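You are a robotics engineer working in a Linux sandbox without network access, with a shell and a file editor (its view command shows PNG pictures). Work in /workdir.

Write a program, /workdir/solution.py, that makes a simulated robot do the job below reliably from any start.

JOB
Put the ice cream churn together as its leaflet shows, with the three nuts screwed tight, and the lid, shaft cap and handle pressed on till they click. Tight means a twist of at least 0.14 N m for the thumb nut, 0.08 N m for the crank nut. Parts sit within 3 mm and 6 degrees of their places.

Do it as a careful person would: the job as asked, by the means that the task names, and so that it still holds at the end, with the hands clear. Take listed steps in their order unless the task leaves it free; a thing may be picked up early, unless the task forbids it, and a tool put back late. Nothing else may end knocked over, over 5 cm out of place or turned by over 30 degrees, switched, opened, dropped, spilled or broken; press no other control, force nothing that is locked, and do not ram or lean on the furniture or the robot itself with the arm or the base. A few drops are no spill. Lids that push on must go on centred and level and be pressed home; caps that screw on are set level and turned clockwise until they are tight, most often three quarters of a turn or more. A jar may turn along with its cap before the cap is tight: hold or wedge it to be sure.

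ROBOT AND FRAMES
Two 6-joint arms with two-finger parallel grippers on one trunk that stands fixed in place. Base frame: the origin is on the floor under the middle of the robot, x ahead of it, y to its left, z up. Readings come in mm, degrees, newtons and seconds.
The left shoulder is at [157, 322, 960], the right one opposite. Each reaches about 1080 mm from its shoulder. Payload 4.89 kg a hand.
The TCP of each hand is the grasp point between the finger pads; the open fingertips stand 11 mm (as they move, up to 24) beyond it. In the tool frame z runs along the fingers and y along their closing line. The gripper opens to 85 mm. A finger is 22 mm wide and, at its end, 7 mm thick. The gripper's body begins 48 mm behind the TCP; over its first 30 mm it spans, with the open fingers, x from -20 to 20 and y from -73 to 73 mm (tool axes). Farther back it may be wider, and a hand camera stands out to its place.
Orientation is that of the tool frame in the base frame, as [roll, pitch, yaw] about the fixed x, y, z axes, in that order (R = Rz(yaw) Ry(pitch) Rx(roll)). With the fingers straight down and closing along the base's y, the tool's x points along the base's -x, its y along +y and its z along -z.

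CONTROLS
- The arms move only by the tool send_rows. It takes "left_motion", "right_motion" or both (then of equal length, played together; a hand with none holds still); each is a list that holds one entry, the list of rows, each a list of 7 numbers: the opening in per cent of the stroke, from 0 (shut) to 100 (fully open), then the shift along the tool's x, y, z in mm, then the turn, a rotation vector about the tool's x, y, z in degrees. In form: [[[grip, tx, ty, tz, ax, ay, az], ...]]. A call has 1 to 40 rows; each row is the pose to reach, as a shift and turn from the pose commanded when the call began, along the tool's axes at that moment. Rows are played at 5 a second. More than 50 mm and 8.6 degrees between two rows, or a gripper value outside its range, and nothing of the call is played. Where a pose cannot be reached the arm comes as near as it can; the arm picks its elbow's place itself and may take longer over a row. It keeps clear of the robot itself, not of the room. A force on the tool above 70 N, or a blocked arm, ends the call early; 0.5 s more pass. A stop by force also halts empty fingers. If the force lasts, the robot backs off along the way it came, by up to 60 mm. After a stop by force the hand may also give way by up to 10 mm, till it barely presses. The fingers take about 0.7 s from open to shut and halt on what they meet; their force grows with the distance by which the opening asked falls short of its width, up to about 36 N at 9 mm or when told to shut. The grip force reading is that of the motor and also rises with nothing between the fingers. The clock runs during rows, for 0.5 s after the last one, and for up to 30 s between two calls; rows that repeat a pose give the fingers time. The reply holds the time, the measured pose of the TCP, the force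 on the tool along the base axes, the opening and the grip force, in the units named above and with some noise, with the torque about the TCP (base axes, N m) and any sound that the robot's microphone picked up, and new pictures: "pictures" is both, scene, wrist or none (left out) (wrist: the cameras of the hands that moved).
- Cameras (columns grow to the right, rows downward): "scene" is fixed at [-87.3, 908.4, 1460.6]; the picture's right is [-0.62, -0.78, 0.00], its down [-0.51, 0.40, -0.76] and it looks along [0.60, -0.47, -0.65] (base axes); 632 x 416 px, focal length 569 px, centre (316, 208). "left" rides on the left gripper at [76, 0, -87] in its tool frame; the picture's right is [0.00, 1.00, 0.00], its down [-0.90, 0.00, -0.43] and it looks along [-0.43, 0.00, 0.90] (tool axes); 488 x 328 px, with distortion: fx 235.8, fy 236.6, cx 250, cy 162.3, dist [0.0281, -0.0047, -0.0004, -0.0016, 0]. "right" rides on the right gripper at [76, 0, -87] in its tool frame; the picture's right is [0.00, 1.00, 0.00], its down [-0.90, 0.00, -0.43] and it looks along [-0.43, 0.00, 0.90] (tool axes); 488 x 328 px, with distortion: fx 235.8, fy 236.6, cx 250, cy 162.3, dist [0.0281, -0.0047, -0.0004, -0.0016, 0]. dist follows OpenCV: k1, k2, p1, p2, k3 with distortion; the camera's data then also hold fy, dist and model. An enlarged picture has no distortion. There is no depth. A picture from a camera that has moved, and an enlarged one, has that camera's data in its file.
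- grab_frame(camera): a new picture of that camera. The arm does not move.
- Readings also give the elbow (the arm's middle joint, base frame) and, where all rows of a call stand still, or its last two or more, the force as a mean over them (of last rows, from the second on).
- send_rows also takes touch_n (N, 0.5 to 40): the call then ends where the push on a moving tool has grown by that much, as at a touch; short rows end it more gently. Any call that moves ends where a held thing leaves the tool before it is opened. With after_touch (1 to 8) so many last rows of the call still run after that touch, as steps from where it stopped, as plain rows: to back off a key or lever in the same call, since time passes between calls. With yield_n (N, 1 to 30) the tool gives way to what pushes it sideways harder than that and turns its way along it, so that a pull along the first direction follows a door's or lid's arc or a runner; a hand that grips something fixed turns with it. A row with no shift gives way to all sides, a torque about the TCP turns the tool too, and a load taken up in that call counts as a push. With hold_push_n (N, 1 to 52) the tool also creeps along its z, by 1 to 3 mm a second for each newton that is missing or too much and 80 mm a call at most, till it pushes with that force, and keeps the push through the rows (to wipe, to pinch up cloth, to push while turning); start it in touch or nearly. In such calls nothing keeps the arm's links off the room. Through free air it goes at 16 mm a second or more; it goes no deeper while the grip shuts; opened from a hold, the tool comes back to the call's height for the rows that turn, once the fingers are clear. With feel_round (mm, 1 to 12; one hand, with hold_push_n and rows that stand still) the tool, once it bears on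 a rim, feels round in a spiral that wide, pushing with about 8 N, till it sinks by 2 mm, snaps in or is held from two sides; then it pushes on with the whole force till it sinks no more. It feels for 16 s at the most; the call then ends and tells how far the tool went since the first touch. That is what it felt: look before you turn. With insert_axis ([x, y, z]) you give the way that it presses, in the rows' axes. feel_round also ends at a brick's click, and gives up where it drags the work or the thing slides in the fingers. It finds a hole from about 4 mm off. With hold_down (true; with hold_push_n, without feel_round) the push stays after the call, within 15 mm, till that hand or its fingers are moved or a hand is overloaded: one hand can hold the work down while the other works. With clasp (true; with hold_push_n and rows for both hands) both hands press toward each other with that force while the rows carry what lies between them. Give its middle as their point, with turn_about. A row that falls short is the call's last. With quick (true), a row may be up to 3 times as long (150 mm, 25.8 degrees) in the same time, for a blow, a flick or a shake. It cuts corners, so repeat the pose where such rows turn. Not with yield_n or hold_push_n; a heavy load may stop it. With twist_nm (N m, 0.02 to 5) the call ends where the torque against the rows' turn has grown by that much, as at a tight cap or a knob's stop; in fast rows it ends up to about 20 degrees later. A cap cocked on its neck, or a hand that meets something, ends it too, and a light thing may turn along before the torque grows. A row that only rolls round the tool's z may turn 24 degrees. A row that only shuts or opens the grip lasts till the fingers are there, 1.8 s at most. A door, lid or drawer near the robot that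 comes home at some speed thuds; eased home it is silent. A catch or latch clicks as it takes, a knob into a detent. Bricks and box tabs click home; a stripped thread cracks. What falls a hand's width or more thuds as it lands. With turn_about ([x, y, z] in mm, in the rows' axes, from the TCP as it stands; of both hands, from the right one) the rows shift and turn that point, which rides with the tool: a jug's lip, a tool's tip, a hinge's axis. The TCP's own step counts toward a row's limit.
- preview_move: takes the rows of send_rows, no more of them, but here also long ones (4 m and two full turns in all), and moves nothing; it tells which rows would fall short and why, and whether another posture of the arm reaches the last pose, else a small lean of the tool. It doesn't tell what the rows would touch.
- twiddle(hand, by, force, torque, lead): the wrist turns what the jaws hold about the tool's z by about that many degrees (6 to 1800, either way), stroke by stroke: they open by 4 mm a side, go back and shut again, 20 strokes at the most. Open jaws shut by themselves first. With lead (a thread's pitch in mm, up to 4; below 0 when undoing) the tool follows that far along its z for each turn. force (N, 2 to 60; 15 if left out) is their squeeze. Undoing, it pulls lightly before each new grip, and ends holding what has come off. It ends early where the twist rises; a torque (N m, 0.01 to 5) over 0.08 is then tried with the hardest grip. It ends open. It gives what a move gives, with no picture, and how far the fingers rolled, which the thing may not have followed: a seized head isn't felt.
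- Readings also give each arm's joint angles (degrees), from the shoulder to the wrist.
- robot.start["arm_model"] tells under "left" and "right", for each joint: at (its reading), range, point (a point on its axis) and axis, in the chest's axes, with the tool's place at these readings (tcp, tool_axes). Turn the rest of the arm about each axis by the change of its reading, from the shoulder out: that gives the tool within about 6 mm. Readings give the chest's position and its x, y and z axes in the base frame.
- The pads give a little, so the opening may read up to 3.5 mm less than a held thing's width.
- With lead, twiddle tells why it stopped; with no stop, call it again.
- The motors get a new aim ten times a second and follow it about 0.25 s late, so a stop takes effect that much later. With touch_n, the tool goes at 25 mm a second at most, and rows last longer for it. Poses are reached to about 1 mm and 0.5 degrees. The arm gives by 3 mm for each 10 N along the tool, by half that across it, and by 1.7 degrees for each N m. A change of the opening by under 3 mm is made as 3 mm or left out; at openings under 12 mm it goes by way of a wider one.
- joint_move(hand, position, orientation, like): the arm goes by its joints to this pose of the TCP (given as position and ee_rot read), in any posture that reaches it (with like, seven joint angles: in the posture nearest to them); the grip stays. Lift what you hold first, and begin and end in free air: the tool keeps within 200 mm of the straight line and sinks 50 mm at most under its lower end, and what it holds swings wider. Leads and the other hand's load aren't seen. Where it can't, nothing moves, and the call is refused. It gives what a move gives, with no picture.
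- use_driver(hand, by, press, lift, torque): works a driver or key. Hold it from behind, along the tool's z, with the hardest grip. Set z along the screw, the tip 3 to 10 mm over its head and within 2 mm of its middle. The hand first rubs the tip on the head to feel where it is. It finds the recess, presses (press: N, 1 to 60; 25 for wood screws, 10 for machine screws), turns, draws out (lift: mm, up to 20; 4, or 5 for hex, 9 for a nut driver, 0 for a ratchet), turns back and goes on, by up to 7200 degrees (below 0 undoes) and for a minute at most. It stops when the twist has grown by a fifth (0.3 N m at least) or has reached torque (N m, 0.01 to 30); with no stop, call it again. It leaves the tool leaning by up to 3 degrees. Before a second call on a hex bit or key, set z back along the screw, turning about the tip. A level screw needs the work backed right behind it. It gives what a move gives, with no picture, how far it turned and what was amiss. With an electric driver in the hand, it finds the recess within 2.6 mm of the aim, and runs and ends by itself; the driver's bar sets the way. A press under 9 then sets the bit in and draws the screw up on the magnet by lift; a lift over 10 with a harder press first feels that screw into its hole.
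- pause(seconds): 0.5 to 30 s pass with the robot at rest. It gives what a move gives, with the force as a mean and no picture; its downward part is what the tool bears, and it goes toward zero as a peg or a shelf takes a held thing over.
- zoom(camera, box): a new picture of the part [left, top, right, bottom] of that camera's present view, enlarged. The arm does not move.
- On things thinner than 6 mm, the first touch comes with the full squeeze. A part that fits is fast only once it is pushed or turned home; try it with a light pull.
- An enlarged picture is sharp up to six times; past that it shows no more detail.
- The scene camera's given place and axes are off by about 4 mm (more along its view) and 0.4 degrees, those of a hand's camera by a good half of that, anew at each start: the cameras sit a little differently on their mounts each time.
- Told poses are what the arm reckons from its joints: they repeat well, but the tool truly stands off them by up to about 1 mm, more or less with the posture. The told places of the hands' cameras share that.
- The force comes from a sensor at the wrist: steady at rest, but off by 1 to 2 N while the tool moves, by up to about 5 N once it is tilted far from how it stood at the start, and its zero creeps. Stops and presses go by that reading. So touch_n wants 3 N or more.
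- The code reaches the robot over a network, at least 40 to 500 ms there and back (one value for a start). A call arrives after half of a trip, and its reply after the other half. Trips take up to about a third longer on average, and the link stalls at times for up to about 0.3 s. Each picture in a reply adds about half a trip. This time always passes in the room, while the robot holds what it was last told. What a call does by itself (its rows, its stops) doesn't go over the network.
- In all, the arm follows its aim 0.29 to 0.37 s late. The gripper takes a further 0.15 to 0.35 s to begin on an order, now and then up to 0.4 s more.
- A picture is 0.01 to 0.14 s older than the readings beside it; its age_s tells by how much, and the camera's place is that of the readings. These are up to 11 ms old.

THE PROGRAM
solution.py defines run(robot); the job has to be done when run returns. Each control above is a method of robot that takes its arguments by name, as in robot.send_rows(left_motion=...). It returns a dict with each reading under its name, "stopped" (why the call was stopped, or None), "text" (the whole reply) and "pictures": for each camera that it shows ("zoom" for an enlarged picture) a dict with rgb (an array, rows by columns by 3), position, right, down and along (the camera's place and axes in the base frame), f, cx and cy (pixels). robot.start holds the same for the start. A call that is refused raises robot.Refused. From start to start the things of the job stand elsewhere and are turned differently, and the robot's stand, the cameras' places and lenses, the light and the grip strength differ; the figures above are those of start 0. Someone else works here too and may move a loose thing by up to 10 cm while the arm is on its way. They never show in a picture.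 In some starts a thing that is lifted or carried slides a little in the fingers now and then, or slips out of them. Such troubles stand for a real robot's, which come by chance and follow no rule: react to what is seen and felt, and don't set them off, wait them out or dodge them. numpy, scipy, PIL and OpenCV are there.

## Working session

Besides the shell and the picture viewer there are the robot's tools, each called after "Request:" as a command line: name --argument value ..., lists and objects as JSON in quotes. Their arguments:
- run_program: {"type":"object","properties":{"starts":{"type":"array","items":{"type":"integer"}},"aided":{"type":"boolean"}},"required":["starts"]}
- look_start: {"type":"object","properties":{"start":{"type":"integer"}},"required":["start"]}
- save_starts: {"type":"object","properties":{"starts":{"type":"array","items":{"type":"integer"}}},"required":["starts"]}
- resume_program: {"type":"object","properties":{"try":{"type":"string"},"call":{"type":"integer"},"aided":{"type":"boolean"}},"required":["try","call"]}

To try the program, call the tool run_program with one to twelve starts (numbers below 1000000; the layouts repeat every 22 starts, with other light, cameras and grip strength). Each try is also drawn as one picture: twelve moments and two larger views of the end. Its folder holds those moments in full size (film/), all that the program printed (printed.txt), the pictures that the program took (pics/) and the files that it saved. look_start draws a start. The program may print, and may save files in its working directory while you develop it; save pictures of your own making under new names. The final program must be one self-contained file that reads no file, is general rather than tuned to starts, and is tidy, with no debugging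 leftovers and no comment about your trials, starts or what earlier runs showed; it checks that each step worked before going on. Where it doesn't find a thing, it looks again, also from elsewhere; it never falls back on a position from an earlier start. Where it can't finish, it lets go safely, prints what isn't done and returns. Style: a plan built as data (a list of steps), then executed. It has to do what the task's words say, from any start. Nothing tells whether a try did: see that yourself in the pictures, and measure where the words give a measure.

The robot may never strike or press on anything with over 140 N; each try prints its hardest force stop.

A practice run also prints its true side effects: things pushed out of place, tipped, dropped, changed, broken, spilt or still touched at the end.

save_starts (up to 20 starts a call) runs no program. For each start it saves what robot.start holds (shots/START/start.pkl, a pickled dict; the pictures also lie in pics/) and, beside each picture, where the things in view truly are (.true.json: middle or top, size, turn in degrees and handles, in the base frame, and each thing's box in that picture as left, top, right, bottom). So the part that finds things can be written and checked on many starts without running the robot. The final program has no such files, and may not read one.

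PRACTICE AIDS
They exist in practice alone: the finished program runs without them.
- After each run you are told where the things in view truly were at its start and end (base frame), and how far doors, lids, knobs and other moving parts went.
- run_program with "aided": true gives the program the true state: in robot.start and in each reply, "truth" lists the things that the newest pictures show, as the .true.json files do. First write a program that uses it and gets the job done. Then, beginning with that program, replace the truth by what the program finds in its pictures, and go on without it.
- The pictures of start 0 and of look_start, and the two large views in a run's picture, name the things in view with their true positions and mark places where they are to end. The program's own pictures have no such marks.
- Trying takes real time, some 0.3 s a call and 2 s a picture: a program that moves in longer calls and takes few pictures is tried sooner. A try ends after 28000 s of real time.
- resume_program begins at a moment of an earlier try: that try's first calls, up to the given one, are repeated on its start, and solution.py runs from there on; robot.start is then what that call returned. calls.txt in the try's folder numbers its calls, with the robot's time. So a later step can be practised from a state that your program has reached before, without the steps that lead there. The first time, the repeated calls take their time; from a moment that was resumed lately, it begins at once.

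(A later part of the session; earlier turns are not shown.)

```bash
cd /workdir; sed -n 800,1173p dev/job.py
```

```text
            room = self.seat_room(step, goal)
            pin_near = unit(level(self.arm.base - seat.p)) @ seat.R[:, 0] if step.yaws is across_tub else 0
            return room + 3 * pin_near - abs(self.arm.roll(goal) - roll) / 300 if room > 1 else -np.inf
        return first_or_best(self.seats(step), merit, np.inf)

    def direct_grasp(self, step, part):
        """The best grasp from the part's top that also serves to mount it, or None."""
        best, now = (-np.inf, None), self.arm.roll(self.arm.aim)
        for grasp in grasps(part, [part.grip], [0]) if part.pose.tilt < 25 else ():
            room, roll = self.grasp_room(part, part.pose, grasp), self.arm.roll(part.pose @ grasp.tool)
            merit = room - abs(roll - now) / 300 - abs(roll) / 200 - self.doubt(part, grasp)
            if room > 1.5 and merit + 9 > best[0]:
                best = max(best, (merit + self.best_seat(step, grasp.tool.inv(), roll)[1], grasp), key=lambda pair: pair[0])
        return best[1]

    def refit(self, part, views):
        """Measure a mounted part again, which may have turned. A crank that is not near its place is sought all round."""
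        leaning = 2.0 if part.kind in ("dasher", "crank") else 0.01
        spread = (1, 1, 0.2, leaning, leaning, 5)
        pose, quality = self.measure(part, views, 2, 30 if part.kind == "dasher" else 20, spread)
        if quality < 0.6 and part.kind == "crank":
            views = self.inspect(self.top_of(part) + UP * 40, ball(self.top_of(part), 85))
            pose, quality = max((pose, quality), self.measure(part, views, 2, 180, spread), key=lambda pair: pair[1])
        if quality > 0.4:
            part.pose = pose

    def study(self, step):
        """Measure the tub, and the parts that this step's part has to fit."""
        near = [self.parts[name] for name in (step.onto, step.beside) if name not in ("", "tub")]
        mouth = self.parts[step.onto].pose(step.seat) + UP * step.entry
        views = self.inspect(mouth + UP * 30, np.vstack([ball(mouth, 30)] + [ball(part.middle, 36) for part in near[-1:]]))
        for part in near:
            self.refit(part, views)
        if step.onto == "crank":
            self.turn_crank(180, 50)

    def fetch(self, step, part, studied):
        """Get the part into the hand, upright and held from above, with the work freshly measured."""
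        for _ in range(12):
            grasp = None if part.astray else self.direct_grasp(step, part)
            if self.tub.astray:
                self.hunt(self.tub)
            elif self.tub_reach(self.tub.pose) < (0 if self.riders(self.tub) else 10):
                self.slide_tub(np.array([[*other.middle[:2], TABLE_Z + 85, other.shape.size / 2] for other in self.loose() or [self.tub]]))
            elif part.astray:
                self.hunt(part)
            elif grasp is None:
                if not self.shunt(part):
                    self.make_room(part)
            elif not studied:
                self.study(step)
                studied = True
            elif self.locate(part, grasp):
                return self.take(part, grasp)
        raise Trouble(f"the {part.name} could not be taken")

    def way_up(self, hover):
        """Poses that take the held part low to a place near the tub where a fall would do little harm, and up there."""
        arm, part, tub = self.arm, self.held, self.tub
        here, there = (arm.aim @ self.hold).p, (hover @ self.hold).p
        work = [box for other in (tub, *self.riders(tub)) for box in boxes_of(other.shape, other.pose)]
        others = self.obstacles(tub, *self.riders(tub))[1:]

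        def harm(spot):
            column = np.array([[*spot[:2], TABLE_Z + z, 0.6 * part.shape.size] for z in range(10, 170, 30)])
            room = min(clearance(work, column), 25) + 0.5 * clearance(others, column)
            return 0.3 * np.linalg.norm(level(spot - there)) + 0.3 * max(0.0, 220 - self.inland(spot)) - room

        ring = [tub.pose.p + reach * heading(way) for reach in (95, 115, 135, 160, 190, 230) for way in range(0, 360, 15)]
        spots = sorted((spot for spot in ring if harm(spot) < harm(here) - 8 and here[2] < there[2] - 60), key=harm)
        tops = (swung(hover, there, spin).shifted(level(spot - there)) for spot in spots
                for spin in (0, wrap(arm.aim.yaw - hover.yaw)))
        pairs = ((top.shifted(UP * (TABLE_Z + CARRY_HEIGHT - there[2])), top) for top in tops)
        roomy = ((low, top) for low, top in pairs
                 if arm.gap([top, *arm.line(top, low, 25)], self.obstacles(), self.hand()) > MARGIN)
        for low, top in islice(roomy, 8):
            way = self.route(arm.aim, low)
            if way and max(pose.p[2] for pose in way) < low.p[2] + 70 and self.route(top, hover):
                return [low, top]
        top = self.raised(arm.aim, there[2] - TABLE_Z)
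        return [top] if self.route(arm.aim, top) and self.route(top, hover) else []

    def bring(self, step):
        """Carry the held part over its seat and check that the work is still there. Returns the seat."""
        arm, tub = self.arm, self.tub
        seat, _ = self.best_seat(step, self.hold, arm.roll(arm.aim))
        if seat is None:
            raise Trouble(f"the hand cannot get at the seat of the {step.part}")
        hover = (seat @ self.hold.inv()).shifted(UP * (step.entry + 14))
        self.go(*self.way_up(hover), hover)
        view = self.past_hand(arm.look(self.tub_outline()))
        shape, others = self.subject(tub)
        pose, quality = fit(shape, tub.pose, [view], (2, 2, 0.2, 0.01, 0.01, 1), others, (4, 2))
        note("bring", quality, pose.p - tub.pose.p, wrap(pose.yaw - tub.pose.yaw), truth(self, tub))  #DBG
        show(tub, pose, [view], self.things(tub))  #DBG
        if quality < 0.4 or max(apart(pose, tub.pose)) > 2.5:
            tub.astray = True
            raise Trouble("the tub has moved")
        self.check_hold()
        return seat

    def insert(self, step, seat):
        """Lower the held part onto its seat, feeling about where it catches, and let it go there."""
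        arm, part, goal = self.arm, self.held, seat @ self.hold.inv()
        mouth = goal.shifted(UP * step.entry)
        if step.beside == "dasher":
            mouth = mouth.shifted(level(self.parts["dasher"].pose(UP * SHAPES["dasher"].height) - seat.p))
        for rise in (11, 4):
            self.move(arm.line(arm.aim, mouth.shifted(UP * rise), step=8, swing=5))
            arm.aim = arm.pose
        if step.entry > 15:
            self.lower(mouth.shifted(-5 * UP), step=1.5)
        spins = (0, 5, -5) if step.yaws not in (any_way, across_tub) else (0,)
        tries = [(0 * UP, spin) for spin in spins] + [(radius * heading(angle), spins[k % len(spins)]) for k, (
            radius, angle) in enumerate([(1.4, a) for a in range(0, 360, 60)] + [(2.8, a) for a in range(20, 360, 40)])]
        for k, (offset, spin) in enumerate(tries):
            down = swung(goal, seat.p, spin).shifted(offset + UP * (step.stand - 6))
            if k:
                self.move(arm.path(arm.aim, arm.aim.shifted(2 * UP), Pose([*down.p[:2], arm.aim.p[2] + 2], down.R)))
            for touch in (4, 10):
                self.lower(down, touch)
                left = arm.pose.p[2] - goal.p[2] - step.stand
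                note("insert", step.part, k, touch, left, arm.force, truth(self, part))  #DBG
                if left < -3.5 or abs(arm.opening - self.held_width) > 2.2:
                    part.upset = True
                    raise Trouble(f"the {part.name} has missed its seat")
                if left < 1:
                    break
            if left < min(4.5, 0.55 * (step.entry - step.stand)):
                self.let_go(9)
                part.pose, part.mounted = upright(seat.p + UP * step.stand, part.pose.yaw), True
                return
        raise Trouble(f"the {part.name} does not go onto its seat")

    def top_of(self, part):
        return part.pose(UP * part.shape.height)

    def press(self, step, part):
        """Push on the part with the fingertips, harder and harder, till it clicks."""
        arm = self.arm
        if "snap" not in arm.sounds:
            top = Pose(self.top_of(part) + UP * fingertip(12), self.overhead(self.top_of(part) + UP * 15).R)
            width = 14 if part.kind == "lid" else 0
            arm.play(arm.path(arm.aim, arm.aim.shifted(UP * max(0, top.p[2] + 8 - arm.aim.p[2])), top.shifted(8 * UP), step=12))
            arm.grip(width)
            arm.aim = arm.pose
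            if not self.lower(top.shifted(-8 * UP), step=2) or abs(arm.pose.p[2] - top.p[2]) > 5:
                raise Trouble(f"the {part.name} is not under the fingertips")
            zero = arm.force[2]
            note("top", arm.pose.p[2] - top.p[2])  #DBG
            for force in (14, 22, 30, 38, 45, 52, 55):
                arm.play(arm.line(arm.aim, arm.aim.shifted(-UP * max(0.5, GIVE * (force + zero - arm.force[2]))), step=2))
                note("press", force, arm.pose.p[2] - top.p[2], arm.force, arm.sounds)  #DBG
                if "snap" in arm.sounds or arm.reply["stopped"]:
                    break
            arm.play(arm.line(arm.aim, top.shifted(4 * UP), step=5))
        if "snap" not in arm.sounds:
            raise Trouble(f"the {part.name} did not click")

    def sweep(self, part, tool):
        """The widest range of the wrist's roll in which the hand can turn round a nut."""
        arm, boxes = self.arm, self.obstacles(part, self.tub)
        best = run = []
        for roll in range(-165, 166, 5):
            clear = arm.gap([swung(tool, tool.p, roll - arm.roll(tool))], boxes, hand_balls(part.grip.width + 7)) > 2.5
            run = run + [roll] if clear else []
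            best = max(best, run, key=len)
        if len(best) < 10:
            raise Trouble(f"there is no room to turn the {part.name}")
        return best[0], best[-1]

    def twirl(self, axis, roll, pitch=0.0, pace=22.0):
        """Rows that turn the hand on a nut's axis to this roll of the wrist, following the thread."""
        arm = self.arm
        start, by = Pose([*axis[:2], arm.aim.p[2]], tool_axes(arm.aim.yaw + 180)), roll - arm.roll(arm.aim)
        return [swung(start, start.p, angle).shifted(UP * pitch * angle / 360)
                for angle in np.linspace(0, by, int(abs(by) / pace) + 2)[1:]]

    def regrip(self, part, axis, roll):
        """Open, turn back and take the nut again."""
        arm, back = self.arm, self.twirl(axis, roll)
        arm.play([arm.aim, *back, back[-1], back[-1]], [part.grip.width + 7] * (len(back) + 2) + [0], quick=True)
        if abs(arm.opening - part.grip.width) > 4:
            raise Trouble(f"the {part.name} is not between the fingers")

    def screw(self, step, part):
        """Turn a nut down, stroke by stroke, and then little by little till it takes its twist.

        Turning off the nut's axis would rock the tub, so each stroke is centred by the pull felt in the last one."""
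        arm, axis = self.arm, part.pose.p
        left = axis[2] - self.seats(step)[0].p[2]
        tool = Pose(axis + UP * (part.grip.height + fingertip(part.grip.width) - part.grip.depth), tool_axes(arm.aim.yaw + 180))
        low, high = self.sweep(part, tool.shifted(-UP * left))
        note("sweep", low, high, left)  #DBG
        if np.linalg.norm(arm.aim.p - tool.p) > 10:
            self.spread(part.grip.width + 9)
            self.go(swung(tool, axis, high - arm.roll(tool)).shifted(25 * UP))
            tool = Pose(tool.p, arm.aim.R)
        if self.lower(tool):
            raise Trouble(f"the fingers met something on their way to the {part.name}")
        arm.wait()
        zero, idle, stroke = arm.force, [arm.moment[2]], SHORT_STROKE
        self.regrip(part, axis, high)
        arm.play([arm.aim.shifted(-UP)])
        while left > -3:
            end, brisk = max(low, high - stroke), (left - 0.9) * 360 / step.pitch
            if brisk > 40:
                stopped = arm.play(self.twirl(axis, max(end, high - brisk), step.pitch), twist_nm=0.12, quick=True)
            else:
                stopped = arm.play(self.twirl(axis, end, step.pitch, 6), twist_nm=0.1)
            left -= step.pitch * max(0.0, high - arm.roll(arm.aim)) / 360
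            note("stroke", left, arm.force - zero, axis, arm.moment, stopped)  #DBG
            if stopped:
                return self.tighten(step, part, axis, (low, high), float(np.median(idle)))
            idle.append(arm.moment[2])
            pull = level(arm.force - zero)
            axis, stroke = axis + np.clip(0.2 * pull, -1, 1), LONG_STROKE if np.linalg.norm(pull) < 3 else SHORT_STROKE
            self.regrip(part, axis, high)
        raise Trouble(f"the {part.name} does not draw tight")

    def tighten(self, step, part, axis, rolls, zero):
        """Turn on by small steps till the nut resists with more than the twist asked."""
        arm, twists, best = self.arm, [0.0, 0.0], 0.0
        for count in range(45):
            if arm.roll(arm.aim) < rolls[0]:
                self.regrip(part, axis, rolls[1])
            arm.play(self.twirl(axis, arm.roll(arm.aim) - 1.5) * 2)
            twists.append(arm.moment[2] - zero)
            best = max(best, np.mean(twists[-3:]))
            note("tighten", arm.roll(arm.pose), arm.force, arm.moment, zero, best)  #DBG
            if best > step.twist + (0.05 if count < 30 else 0.025):
                arm.grip(part.grip.width + 7)
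                return
        raise Trouble(f"the {part.name} does not take its twist")

    def offset(self, step, part):
        """Look at a part that should be mounted. Returns how far aside and how high over its seat it is, or None."""
        views = self.inspect(self.top_of(part) + UP * 30, ball(part.middle, part.shape.size + 16))
        seat, fits = self.seats(step)[0].p, []
        for rise in sorted({0.0, step.stand, step.entry / 2, step.entry}):
            part.pose = Pose(seat + UP * rise, part.pose.R)
            leaning = 2.0 if part.kind in ("dasher", "crank") else 0.5
            fits.append(self.measure(part, views, 2, 32, (1, 1, 2, leaning, leaning, 4)))
            if fits[-1][1] > 0.7:
                break
        part.pose, quality = max(fits, key=lambda pair: pair[1])
        note("offset", part.name, quality, part.pose.p - seat, part.pose.tilt)  #DBG
        if quality < 0.4:
            part.mounted, part.astray = False, True
            return None
        return np.linalg.norm(level(part.pose.p - seat)), part.pose.p[2] - seat[2]

    def withdraw(self):
        """Get the hand, with what it holds, clear of the work."""
        if self.held:
            self.lift_clear()
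        else:
            self.back_off(45)

    def mount(self, step):
        """Carry out one step and check it; after a mishap, take stock and try again."""
        part, self.arm.sounds = self.parts[step.part], ""
        for attempt in range(ATTEMPTS):
            try:
                if attempt:
                    self.take_stock(step, part)
                if not part.mounted:
                    self.fetch(step, part, step.onto == "tub" and not attempt)
                    self.insert(step, self.bring(step))
                if step.finish:
                    getattr(self, step.finish)(step, part)
                self.withdraw()
                offset = self.offset(step, part)
                if offset and offset[0] < step.play and -3.5 < offset[1] < 2.0 and part.pose.tilt < 5:
                    return
                raise Trouble(f"the {part.name} is not on its seat")
            except Lost:
                raise
            except Trouble as trouble:
                print(trouble)
                note("TROUBLE", trouble)  #DBG
        raise Trouble(f"the {part.name} could not be mounted")

    def loosen(self):
        """Open fingers that are shut on something which they do not carry."""
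        if not self.held and self.arm.width == 0 and self.arm.opening > 3:
            self.arm.grip(min(STROKE, self.arm.opening + 8))

    def take_stock(self, step, part):
        """After a mishap: empty the hand, and see whether a part that was let go at its seat is there."""
        self.loosen()
        if self.held or self.free(self.arm.aim) < MARGIN:
            self.withdraw()
        if self.held:
            return self.put_aside()
        seat = self.seats(step)[0]
        if part.pose and (part.mounted or np.linalg.norm(level(part.pose.p - seat.p)) < 5):
            part.pose, part.mounted, part.astray = upright(seat.p, part.pose.yaw), True, False
            offset = self.offset(step, part)
            part.mounted = bool(offset) and offset[0] < step.play and offset[1] < step.stand + 2 and part.pose.tilt < 5
        return None

    def turn_crank(self, aim, within):
        """Lead the crank, by its handle or else by the bare peg, till it points this way from the bridge's line."""
        arm, crank, handle, bridge = self.arm, self.parts["crank"], self.parts["handle"], self.parts["bridge"]
        movers, width = ([crank, handle], handle.grip.width) if handle.mounted else ([crank], 8.0)
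        for attempt in range(5):
            axis, by = crank.pose.p, wrap(bridge.pose.yaw + aim - crank.pose.yaw)
            if abs(by) < within:
                return
            if attempt == 4:
                raise Trouble("the crank does not follow the hand")
            slack, gape = 3.0, width + 9
            angles = np.linspace(0, by + np.sign(by) * np.degrees(slack / 2 / 66), int(abs(by) / 4.5) + 2)
            top = (handle.pose(UP * 20) if handle.mounted else crank.pose([66, 0, 16])) + UP * fingertip(width)
            ways = [[swung(Pose(top, tool_axes(crank.pose.yaw + flip)), axis, angle) for angle in angles] for flip in (0, 180)]
            way = max(ways, key=lambda way: (np.abs(np.diff([arm.roll(pose) for pose in way])).max() < 30) * 100
                      + max(-99, arm.gap(way, self.obstacles(*movers), hand_balls(gape))))
            self.spread(gape)
            self.go(way[0].shifted(35 * UP))
            if not self.lower(way[0], step=4):
                arm.grip(width + slack)
                arm.play(way[1:], touch_n=6)
                arm.grip(gape)
            turned = wrap(arm.pose.yaw - way[0].yaw)
            for part in (*movers, self.parts["small gear"]):
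                part.pose = swung(part.pose, axis, turned)
            self.withdraw()
            views = self.inspect(crank.pose([66, 0, 76]), ball(crank.middle, 60))
            seat = crank.pose.inv() @ movers[-1].pose
            self.refit(crank, views)
            movers[-1].pose = crank.pose @ seat

    def park(self):
        """Take the second arm, which the job does not need, out of the way."""
        helper = self.helper
        helper.play(helper.path(helper.aim, Pose([330, -700, 1150], tool_axes(-30)), PARKED, step=100, swing=20, eased=True), quick=True)

    def stand_back(self):
        """Leave nothing in the hand, and take it up and away from the work."""
        if self.held:
            self.lift_clear()
            self.put_aside()
        self.loosen()
        if self.free(self.arm.aim) < MARGIN:
            self.back_off(45)
        self.go(self.raised(self.arm.aim, TRANSIT_HEIGHTS[-1]))


PLAN = [
    ("park the right arm", Fitter.park),
    ("find the parts", Fitter.survey),
    *[(f"mount the {step.part}", partial(Fitter.mount, step=step)) for step in STEPS],
    ("turn the crank to where the leaflet shows it", partial(Fitter.turn_crank, aim=CRANK_BEARING, within=3)),
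]


def run(robot):
    if RESUME and robot.start["time_s"]: Fitter.__init__ = lambda *a: None  #DBG
    fitter, to_do = Fitter(robot), list(PLAN)
    fitter, to_do = (resumed(robot), resumed_plan()) if RESUME and robot.start["time_s"] else (fitter, to_do)  #DBG
    try:
        while to_do:
            mark(to_do[0][0], fitter)  #DBG
            to_do[0][1](fitter)
            to_do.pop(0)
        mark("end", fitter)  #DBG
        print("The churn is put together.")
    except Trouble as trouble:
        print(f"Stopped: {trouble}. Not done: {'; '.join(label for label, _ in to_do)}.")
    try:
        fitter.stand_back()
    except Trouble as trouble:
        print(f"The hand could not be cleared: {trouble}.")
```

```bash
cd /workdir; cat dev/arm.py; cat dev/build.py
```

```text
# ---------------------------------------------------------------- the arm

CAMERA = Pose([76, 0, -87], np.array([[0, -0.9026, -0.4305], [1, 0, 0], [0, -0.4305, 0.9026]]))
BODY = np.array([(0, -20, -74, 24), (0, 20, -74, 24), (0, 0, -105, 39), (0, 0, -150, 42), (0, 0, -200, 42),
                 (-48, 0, -84, 24), (56, 0, -102, 16), (88, 0, -88, 26)], float)  # balls, as in hand_balls
STROKE = 85.0
GIVE = 0.33  # mm that the arm gives along the tool for each newton


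class Trouble(Exception):
    """Something did not work; the message says how."""


class Lost(Trouble):
    """A part cannot be found, so that trying again is of no use."""


def fingertip(width):
    """How far the fingertips stand beyond the TCP at this opening."""
    return np.sqrt(57 ** 2 - ((width - 12) / 2) ** 2) - 33.1


def tool_axes(yaw):
    """Fingers down, with the camera looking along yaw."""
    return turn("z", yaw) @ np.diag([-1.0, 1.0, -1.0])


def gaze(eye, target, yaw, below=12.0):
    """The tool pose whose camera is at eye and sees the target so many degrees below its picture's middle."""
    z = unit(np.asarray(target, float) - eye)
    x = unit(heading(yaw + 90) - z * (heading(yaw + 90) @ z))
    return Pose(eye, np.stack([x, np.cross(z, x), z], 1) @ turn("x", -below)) @ CAMERA.inv()


def finger_shape(width):
    """The palm and the fingers in the tool frame, as far as they block the hand camera's view."""
    g, t = width / 2, fingertip(width)
    pieces = ((g, g + 7.5, 11.3, t - 38, t), (g + 7, g + 15, 8.5, t - 38, t - 4), (g + 1, g + 22, 14, t - 50, t - 36),
              (g / 2 + 4, g + 35, 20, t - 70, t - 43))
    return Shape([Solid(-100, -67, 37.5), *[block(*piece, yaw) for piece in pieces for yaw in (90, -90)]], 360)


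def hand_balls(width):
    """Balls (x, y, z, radius) in the tool frame that cover the gripper and its camera."""
    g, t = width / 2, fingertip(width)
    finger = [(x, g + 3.5, t - h, 3.5) for x in (-7.5, 0, 7.5) for h in (3.5, 10, 18, 26, 34)]
    finger += [(x, g + y, t - 1, 1) for x in (-10, 10) for y in (1, 6)]
    finger += [(x, g + 9, t - h, 5) for x in (-3, 3) for h in (11, 20, 28, 35)]
    finger += [(x, g + y, t - h, 7) for x in (-6, 6) for y, h in ((12, 43), (21, 49), (28, 50))]
    finger += [(0, g / 2 + 16, t - 62, 16), (0, g / 2 + 38, t - 70, 10), (0, g / 5 + 50, t - 90, 14)]
    return np.vstack([[(x, side * y, z, r) for x, y, z, r in finger for side in (-1, 1)], BODY])


def travel_balls(width):
    """The same, with the space between the fingers filled."""
    between = [(0, y, fingertip(width) - 11, 11) for y in np.linspace(-width / 2, width / 2, 7) * max(0, 1 - 8 / max(width, 1))]
    return np.vstack([hand_balls(width), between])


def carried(balls, pose):
    return np.c_[pose(balls[:, :3]), balls[:, 3]]


def box(pose, x, y, z, rounding=0.0, wall=1e4):
    """An obstacle from its ranges in a frame, widened in the plane by rounding; a tube if its wall is thin."""
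    ranges = np.array([x, y, z], float)
    return pose @ Pose(ranges.mean(1)), np.diff(ranges)[:, 0] / 2, rounding, wall


def boxes_of(shape, pose):
    """The obstacles that stand for a shape."""
    boxes = []
    for solid in shape.solids:
        frame, heights = pose @ Pose([*solid.at, 0]), (solid.z0, solid.z1)
        if solid.hollow:
            continue
        if solid.outline is not None and len(solid.outline) == 4:
            x, y = solid.offsets[:2]
            boxes.append(box(frame @ upright((0, 0, 0), bearing(solid.normals[0])), (-x, x), (-y, y), heights))
        else:
            bores = [hole.reach for hole in shape.solids if hole.hollow and hole.z1 == solid.z1 and hole.reach > 20]
            boxes.append(box(frame, (0, 0), (0, 0), heights, solid.reach, *[solid.reach - bore for bore in bores]))
    return boxes


def clearance(boxes, balls):
    """The least gap between the obstacles and the balls."""
    balls = balls.reshape(-1, 4)
    low, high = (balls[:, :3] - balls[:, 3:]).min(0), (balls[:, :3] + balls[:, 3:]).max(0)
    least = 60.0
    for pose, half, rounding, wall in boxes:
        if np.linalg.norm(pose.p - np.clip(pose.p, low, high)) - np.linalg.norm(half) - rounding < least:
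            q = np.abs((balls[:, :3] - pose.p) @ pose.R) - half
            side = np.hypot(*np.maximum(q[:, :2], 0).T) + np.minimum(q[:, :2].max(1), 0) - rounding
            side = np.maximum(side, -side - wall)
            gap = np.hypot(np.maximum(side, 0), np.maximum(q[:, 2], 0)) + np.minimum(np.maximum(side, q[:, 2]), 0)
            least = min(least, (gap - balls[:, 3]).min())
    return least


class Arm:
    """One arm: its kinematics, its readings and its moves. aim is the pose last commanded."""

    UPPER, FORE, SIDE, WRIST, TOOL, ROLL = 425.0, 392.0, 134.0, 100.0, 242.0, 173.0

    def __init__(self, robot, name):
        self.robot, self.name = robot, name
        model = robot.start["arm_model"][name]
        self.base = np.array(model["point"][0]) + np.round(robot.start["chest position"])
        self.side = np.sign(model["axis"][0][2])
        self.lens = robot.start["pictures"][name]
        self.mount, self.width, self.sounds = Pose(), STROKE, ""
        self.read(robot.start)
        self.aim = self.pose

    def read(self, reply):
        self.reply = reply
        self.pose = Pose(reply[self.name + "_position"], turn("xyz", reply[self.name + "_ee_rot"]))
        self.opening = reply[self.name + "_opening"]
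        self.force = np.array(reply.get(self.name + "_mean force", reply[self.name + "_ft_force"]))
        self.moment = np.array(reply[self.name + "_moment"])
        self.sounds += " ".join(line for line in reply.get("text", "").splitlines() if line.startswith("heard"))

    def frame(self, p, z):
        """For TCPs p with fingers along z: the wrist's middle, the arm plane's axes and the wrist link."""
        wrist = p - self.TOOL * z
        flat = wrist - self.base
        swing = np.arctan2(flat[..., 1], flat[..., 0]) - self.side * np.arcsin(
            np.minimum(self.SIDE / np.hypot(flat[..., 0], flat[..., 1]), 1))
        ahead = np.stack([np.cos(swing), np.sin(swing), 0 * swing], -1)
        left = np.cross(UP, ahead)
        return wrist, ahead, left, unit(np.cross(z, left))

    def roll(self, pose):
        """The last joint's angle: 0 with the camera toward the shoulder, growing anticlockwise from above."""
        link = self.frame(pose.p, pose.R[:, 2])[3]
        return float(np.degrees(np.arctan2(link @ -pose.R[:, 1], link @ -pose.R[:, 0])))

    def links(self, poses):
        """The least reach to spare over the poses (below 0 out of reach), and balls that cover the arm."""
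        p, R = np.array([pose.p for pose in poses]), np.array([pose.R for pose in poses])
        z = R[:, :, 2]
        wrist, ahead, left, link = self.frame(p, z)
        out = self.side * left
        hub = wrist - self.WRIST * link - self.SIDE * out
        span = np.linalg.norm(hub - self.base, axis=1)
        line = unit(hub - self.base)
        along = np.minimum((span ** 2 + self.UPPER ** 2 - self.FORE ** 2) / (2 * span), self.UPPER)
        elbow = self.base + line * along[:, None] + np.cross(line, left) * np.sqrt(self.UPPER ** 2 - along ** 2)[:, None]
        roll = np.degrees(np.arctan2(-(link * R[:, :, 1]).sum(1), -(link * R[:, :, 0]).sum(1)))
        spare = np.minimum.reduce([self.UPPER + self.FORE - 3 - span, span - 170, 10 * (self.ROLL - np.abs(roll)),
                                   1000 * (0.9 - np.abs((z * left).sum(1))), 1000 * ((link * ahead).sum(1) + 0.6)])
        chains = [(self.base + 138 * out, elbow + 138 * out, 66, 6), (elbow + 138 * out, elbow, 68, 3),
                  (elbow, hub, 52, 8), (hub - 15 * out, hub + self.SIDE * out, 52, 4),
                  (hub + self.SIDE * out - 20 * link, wrist, 52, 4), (wrist - 20 * z, wrist, 52, 1)]
        balls = [np.c_[a + (b - a) * share, np.full(len(p), radius)]
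                 for a, b, radius, count in chains for share in np.linspace(0, 1, count)]
        return spare.min(), np.stack(balls, 1)

    def spare(self, *poses):
        return self.links(poses)[0]

    def gap(self, poses, boxes, hand, pads=0.0):
        """The least gap to the obstacles over the poses, less a pad for each; -inf out of reach. hand: its balls."""
        spare, links = self.links(poses)
        if spare < 0:
            return -np.inf
        grown = np.reshape(pads, (-1, 1, 1)) * [0, 0, 0, 1]
        return min(clearance(boxes, np.array([carried(hand, pose) for pose in poses]) + grown), clearance(boxes, links + grown))

    def line(self, a, b, step=44.0, swing=7.5, eased=False):
        """Poses on a straight way from a to b that keeps the last joint within its range."""
        za, zb = a.R[:, 2], b.R[:, 2]
        roll_a, roll_b = self.roll(a), self.roll(b)
        count = int(max(1, np.ceil(np.linalg.norm(b.p - a.p) / step)))
        while True:
            share = np.linspace(0, 1, count + 1)[:, None]
            if eased:
                share = share - 0.12 * np.sin(2 * np.pi * share)
            p, z = a.p + (b.p - a.p) * share, unit(za + (zb - za) * share)
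            link, roll = self.frame(p, z)[3], np.radians(roll_a + (roll_b - roll_a) * share)
            x = -link * np.cos(roll) + np.cross(z, link) * np.sin(roll)
            R = np.stack([x, np.cross(z, x), z], -1)
            turns = np.degrees(Rotation.from_matrix(R[:-1].transpose(0, 2, 1) @ R[1:]).magnitude())
            excess = max(turns.max() / swing, np.linalg.norm(np.diff(p, axis=0), axis=1).max() / step)
            if excess <= 1.001 or count > 300:
                return [Pose(*pair) for pair in zip(p[1:], R[1:])]
            count = max(count + 1, int(count * excess))

    def path(self, *stations, **pace):
        return [pose for a, b in zip(stations, stations[1:]) for pose in self.line(a, b, **pace)]

    def play(self, poses, widths=None, **options):
        """Send the poses as rows, in as many calls as it takes. Returns why it stopped, or None."""
        widths = [self.width] * len(poses) if widths is None else widths
        for first in range(0, len(poses), 40):
            back, part = self.aim.inv(), poses[first:first + 40]
            rows = [[float(np.clip(100 * width / STROKE, 0, 100)), *map(float, step.p), *map(float, rotvec(step.R))]
                    for width, step in zip(widths[first:], (back @ pose for pose in part))]
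            try:
                self.read(self.robot.send_rows(**{self.name + "_motion": [rows]}, **options))
            except self.robot.Refused as refusal:
                raise Trouble(f"a move was refused ({refusal})") from None
            stopped, way = self.reply["stopped"], [self.aim, *part]
            self.aim, self.width = part[-1], widths[first + len(part) - 1]
            if stopped:
                way = [blend(a, b, k / 12) for a, b in zip(way, way[1:]) for k in range(13)]
                self.aim = min(way, key=lambda pose: np.hypot(*apart(pose, self.pose)))
            log(self, rows, options)  #DBG
            if "as far as the arm can" in self.reply["text"] and max(apart(self.aim, self.pose)) > 3:
                self.aim = self.pose
                raise Trouble("the arm fell short of its goal")
            if stopped and "row's line" not in stopped:
                self.wait()
                self.aim = self.pose
            if stopped:
                return stopped
        return None

    def grip(self, width):
        return self.play([self.aim] * 2, [width] * 2)

    def wait(self):
        self.read(self.robot.pause(seconds=0.5))
        log(self, [], "wait")  #DBG

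    def zoom(self, middle, half):
        """An enlarged view round a pixel of this hand's camera; half is its size as a share of the picture's."""
        size = np.array(np.shape(self.lens["rgb"])[1::-1])
        half = np.clip(half, 0.083, 0.48) * size
        middle = np.clip(middle * size, half, size - half)
        reply = self.robot.zoom(camera=self.name, box=[float(v) for v in (*(middle - half), *(middle + half))])
        view = View(reply["pictures"]["zoom"], self.mount)
        view.tool = view.told @ CAMERA.inv()
        view.blockers = [(finger_shape(self.opening), view.tool)]
        return view

    def look(self, points):
        """An enlarged view that takes in the points."""
        local = (self.pose @ CAMERA @ self.mount).inv()(points)
        flat = local[:, :2] / np.maximum(local[:, 2:], 10)
        bulge = 1 + self.lens.get("dist", [0])[0] * np.minimum((flat ** 2).sum(1, keepdims=True), 2)
        pixels = flat * bulge * self.lens["f"] + [self.lens["cx"], self.lens["cy"]]
        shares = np.clip(pixels / np.shape(self.lens["rgb"])[1::-1], 0, 1)
        return self.zoom((shares.min(0) + shares.max(0)) / 2, np.ptp(shares, axis=0).max() / 2)
"""build.py [final] [state.pkl] [extra.py]"""
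import sys,base64
a=sys.argv[1:]; final='final' in a
src=''.join(open(f'/workdir/dev/{n}.py').read() for n in ['vis','parts','find','arm']+([] if final else ['dbg'])+['job'])
if final: src=''.join(l for l in src.splitlines(True) if '#DBG' not in l)
for x in a:
    if x.endswith('.pkl'): src=src.replace('RESUME=None','RESUME='+repr(base64.b64encode(open(x,'rb').read())))
    if x.startswith('drops'): src=src.replace('DROPS=0','DROPS='+x[5:])
    if x.endswith('.py'): src+='\n\n'+open(x).read()
compile(src,'solution.py','exec'); open('/workdir/solution.py','w').write(src); print(len(src.splitlines()),'lines')
```

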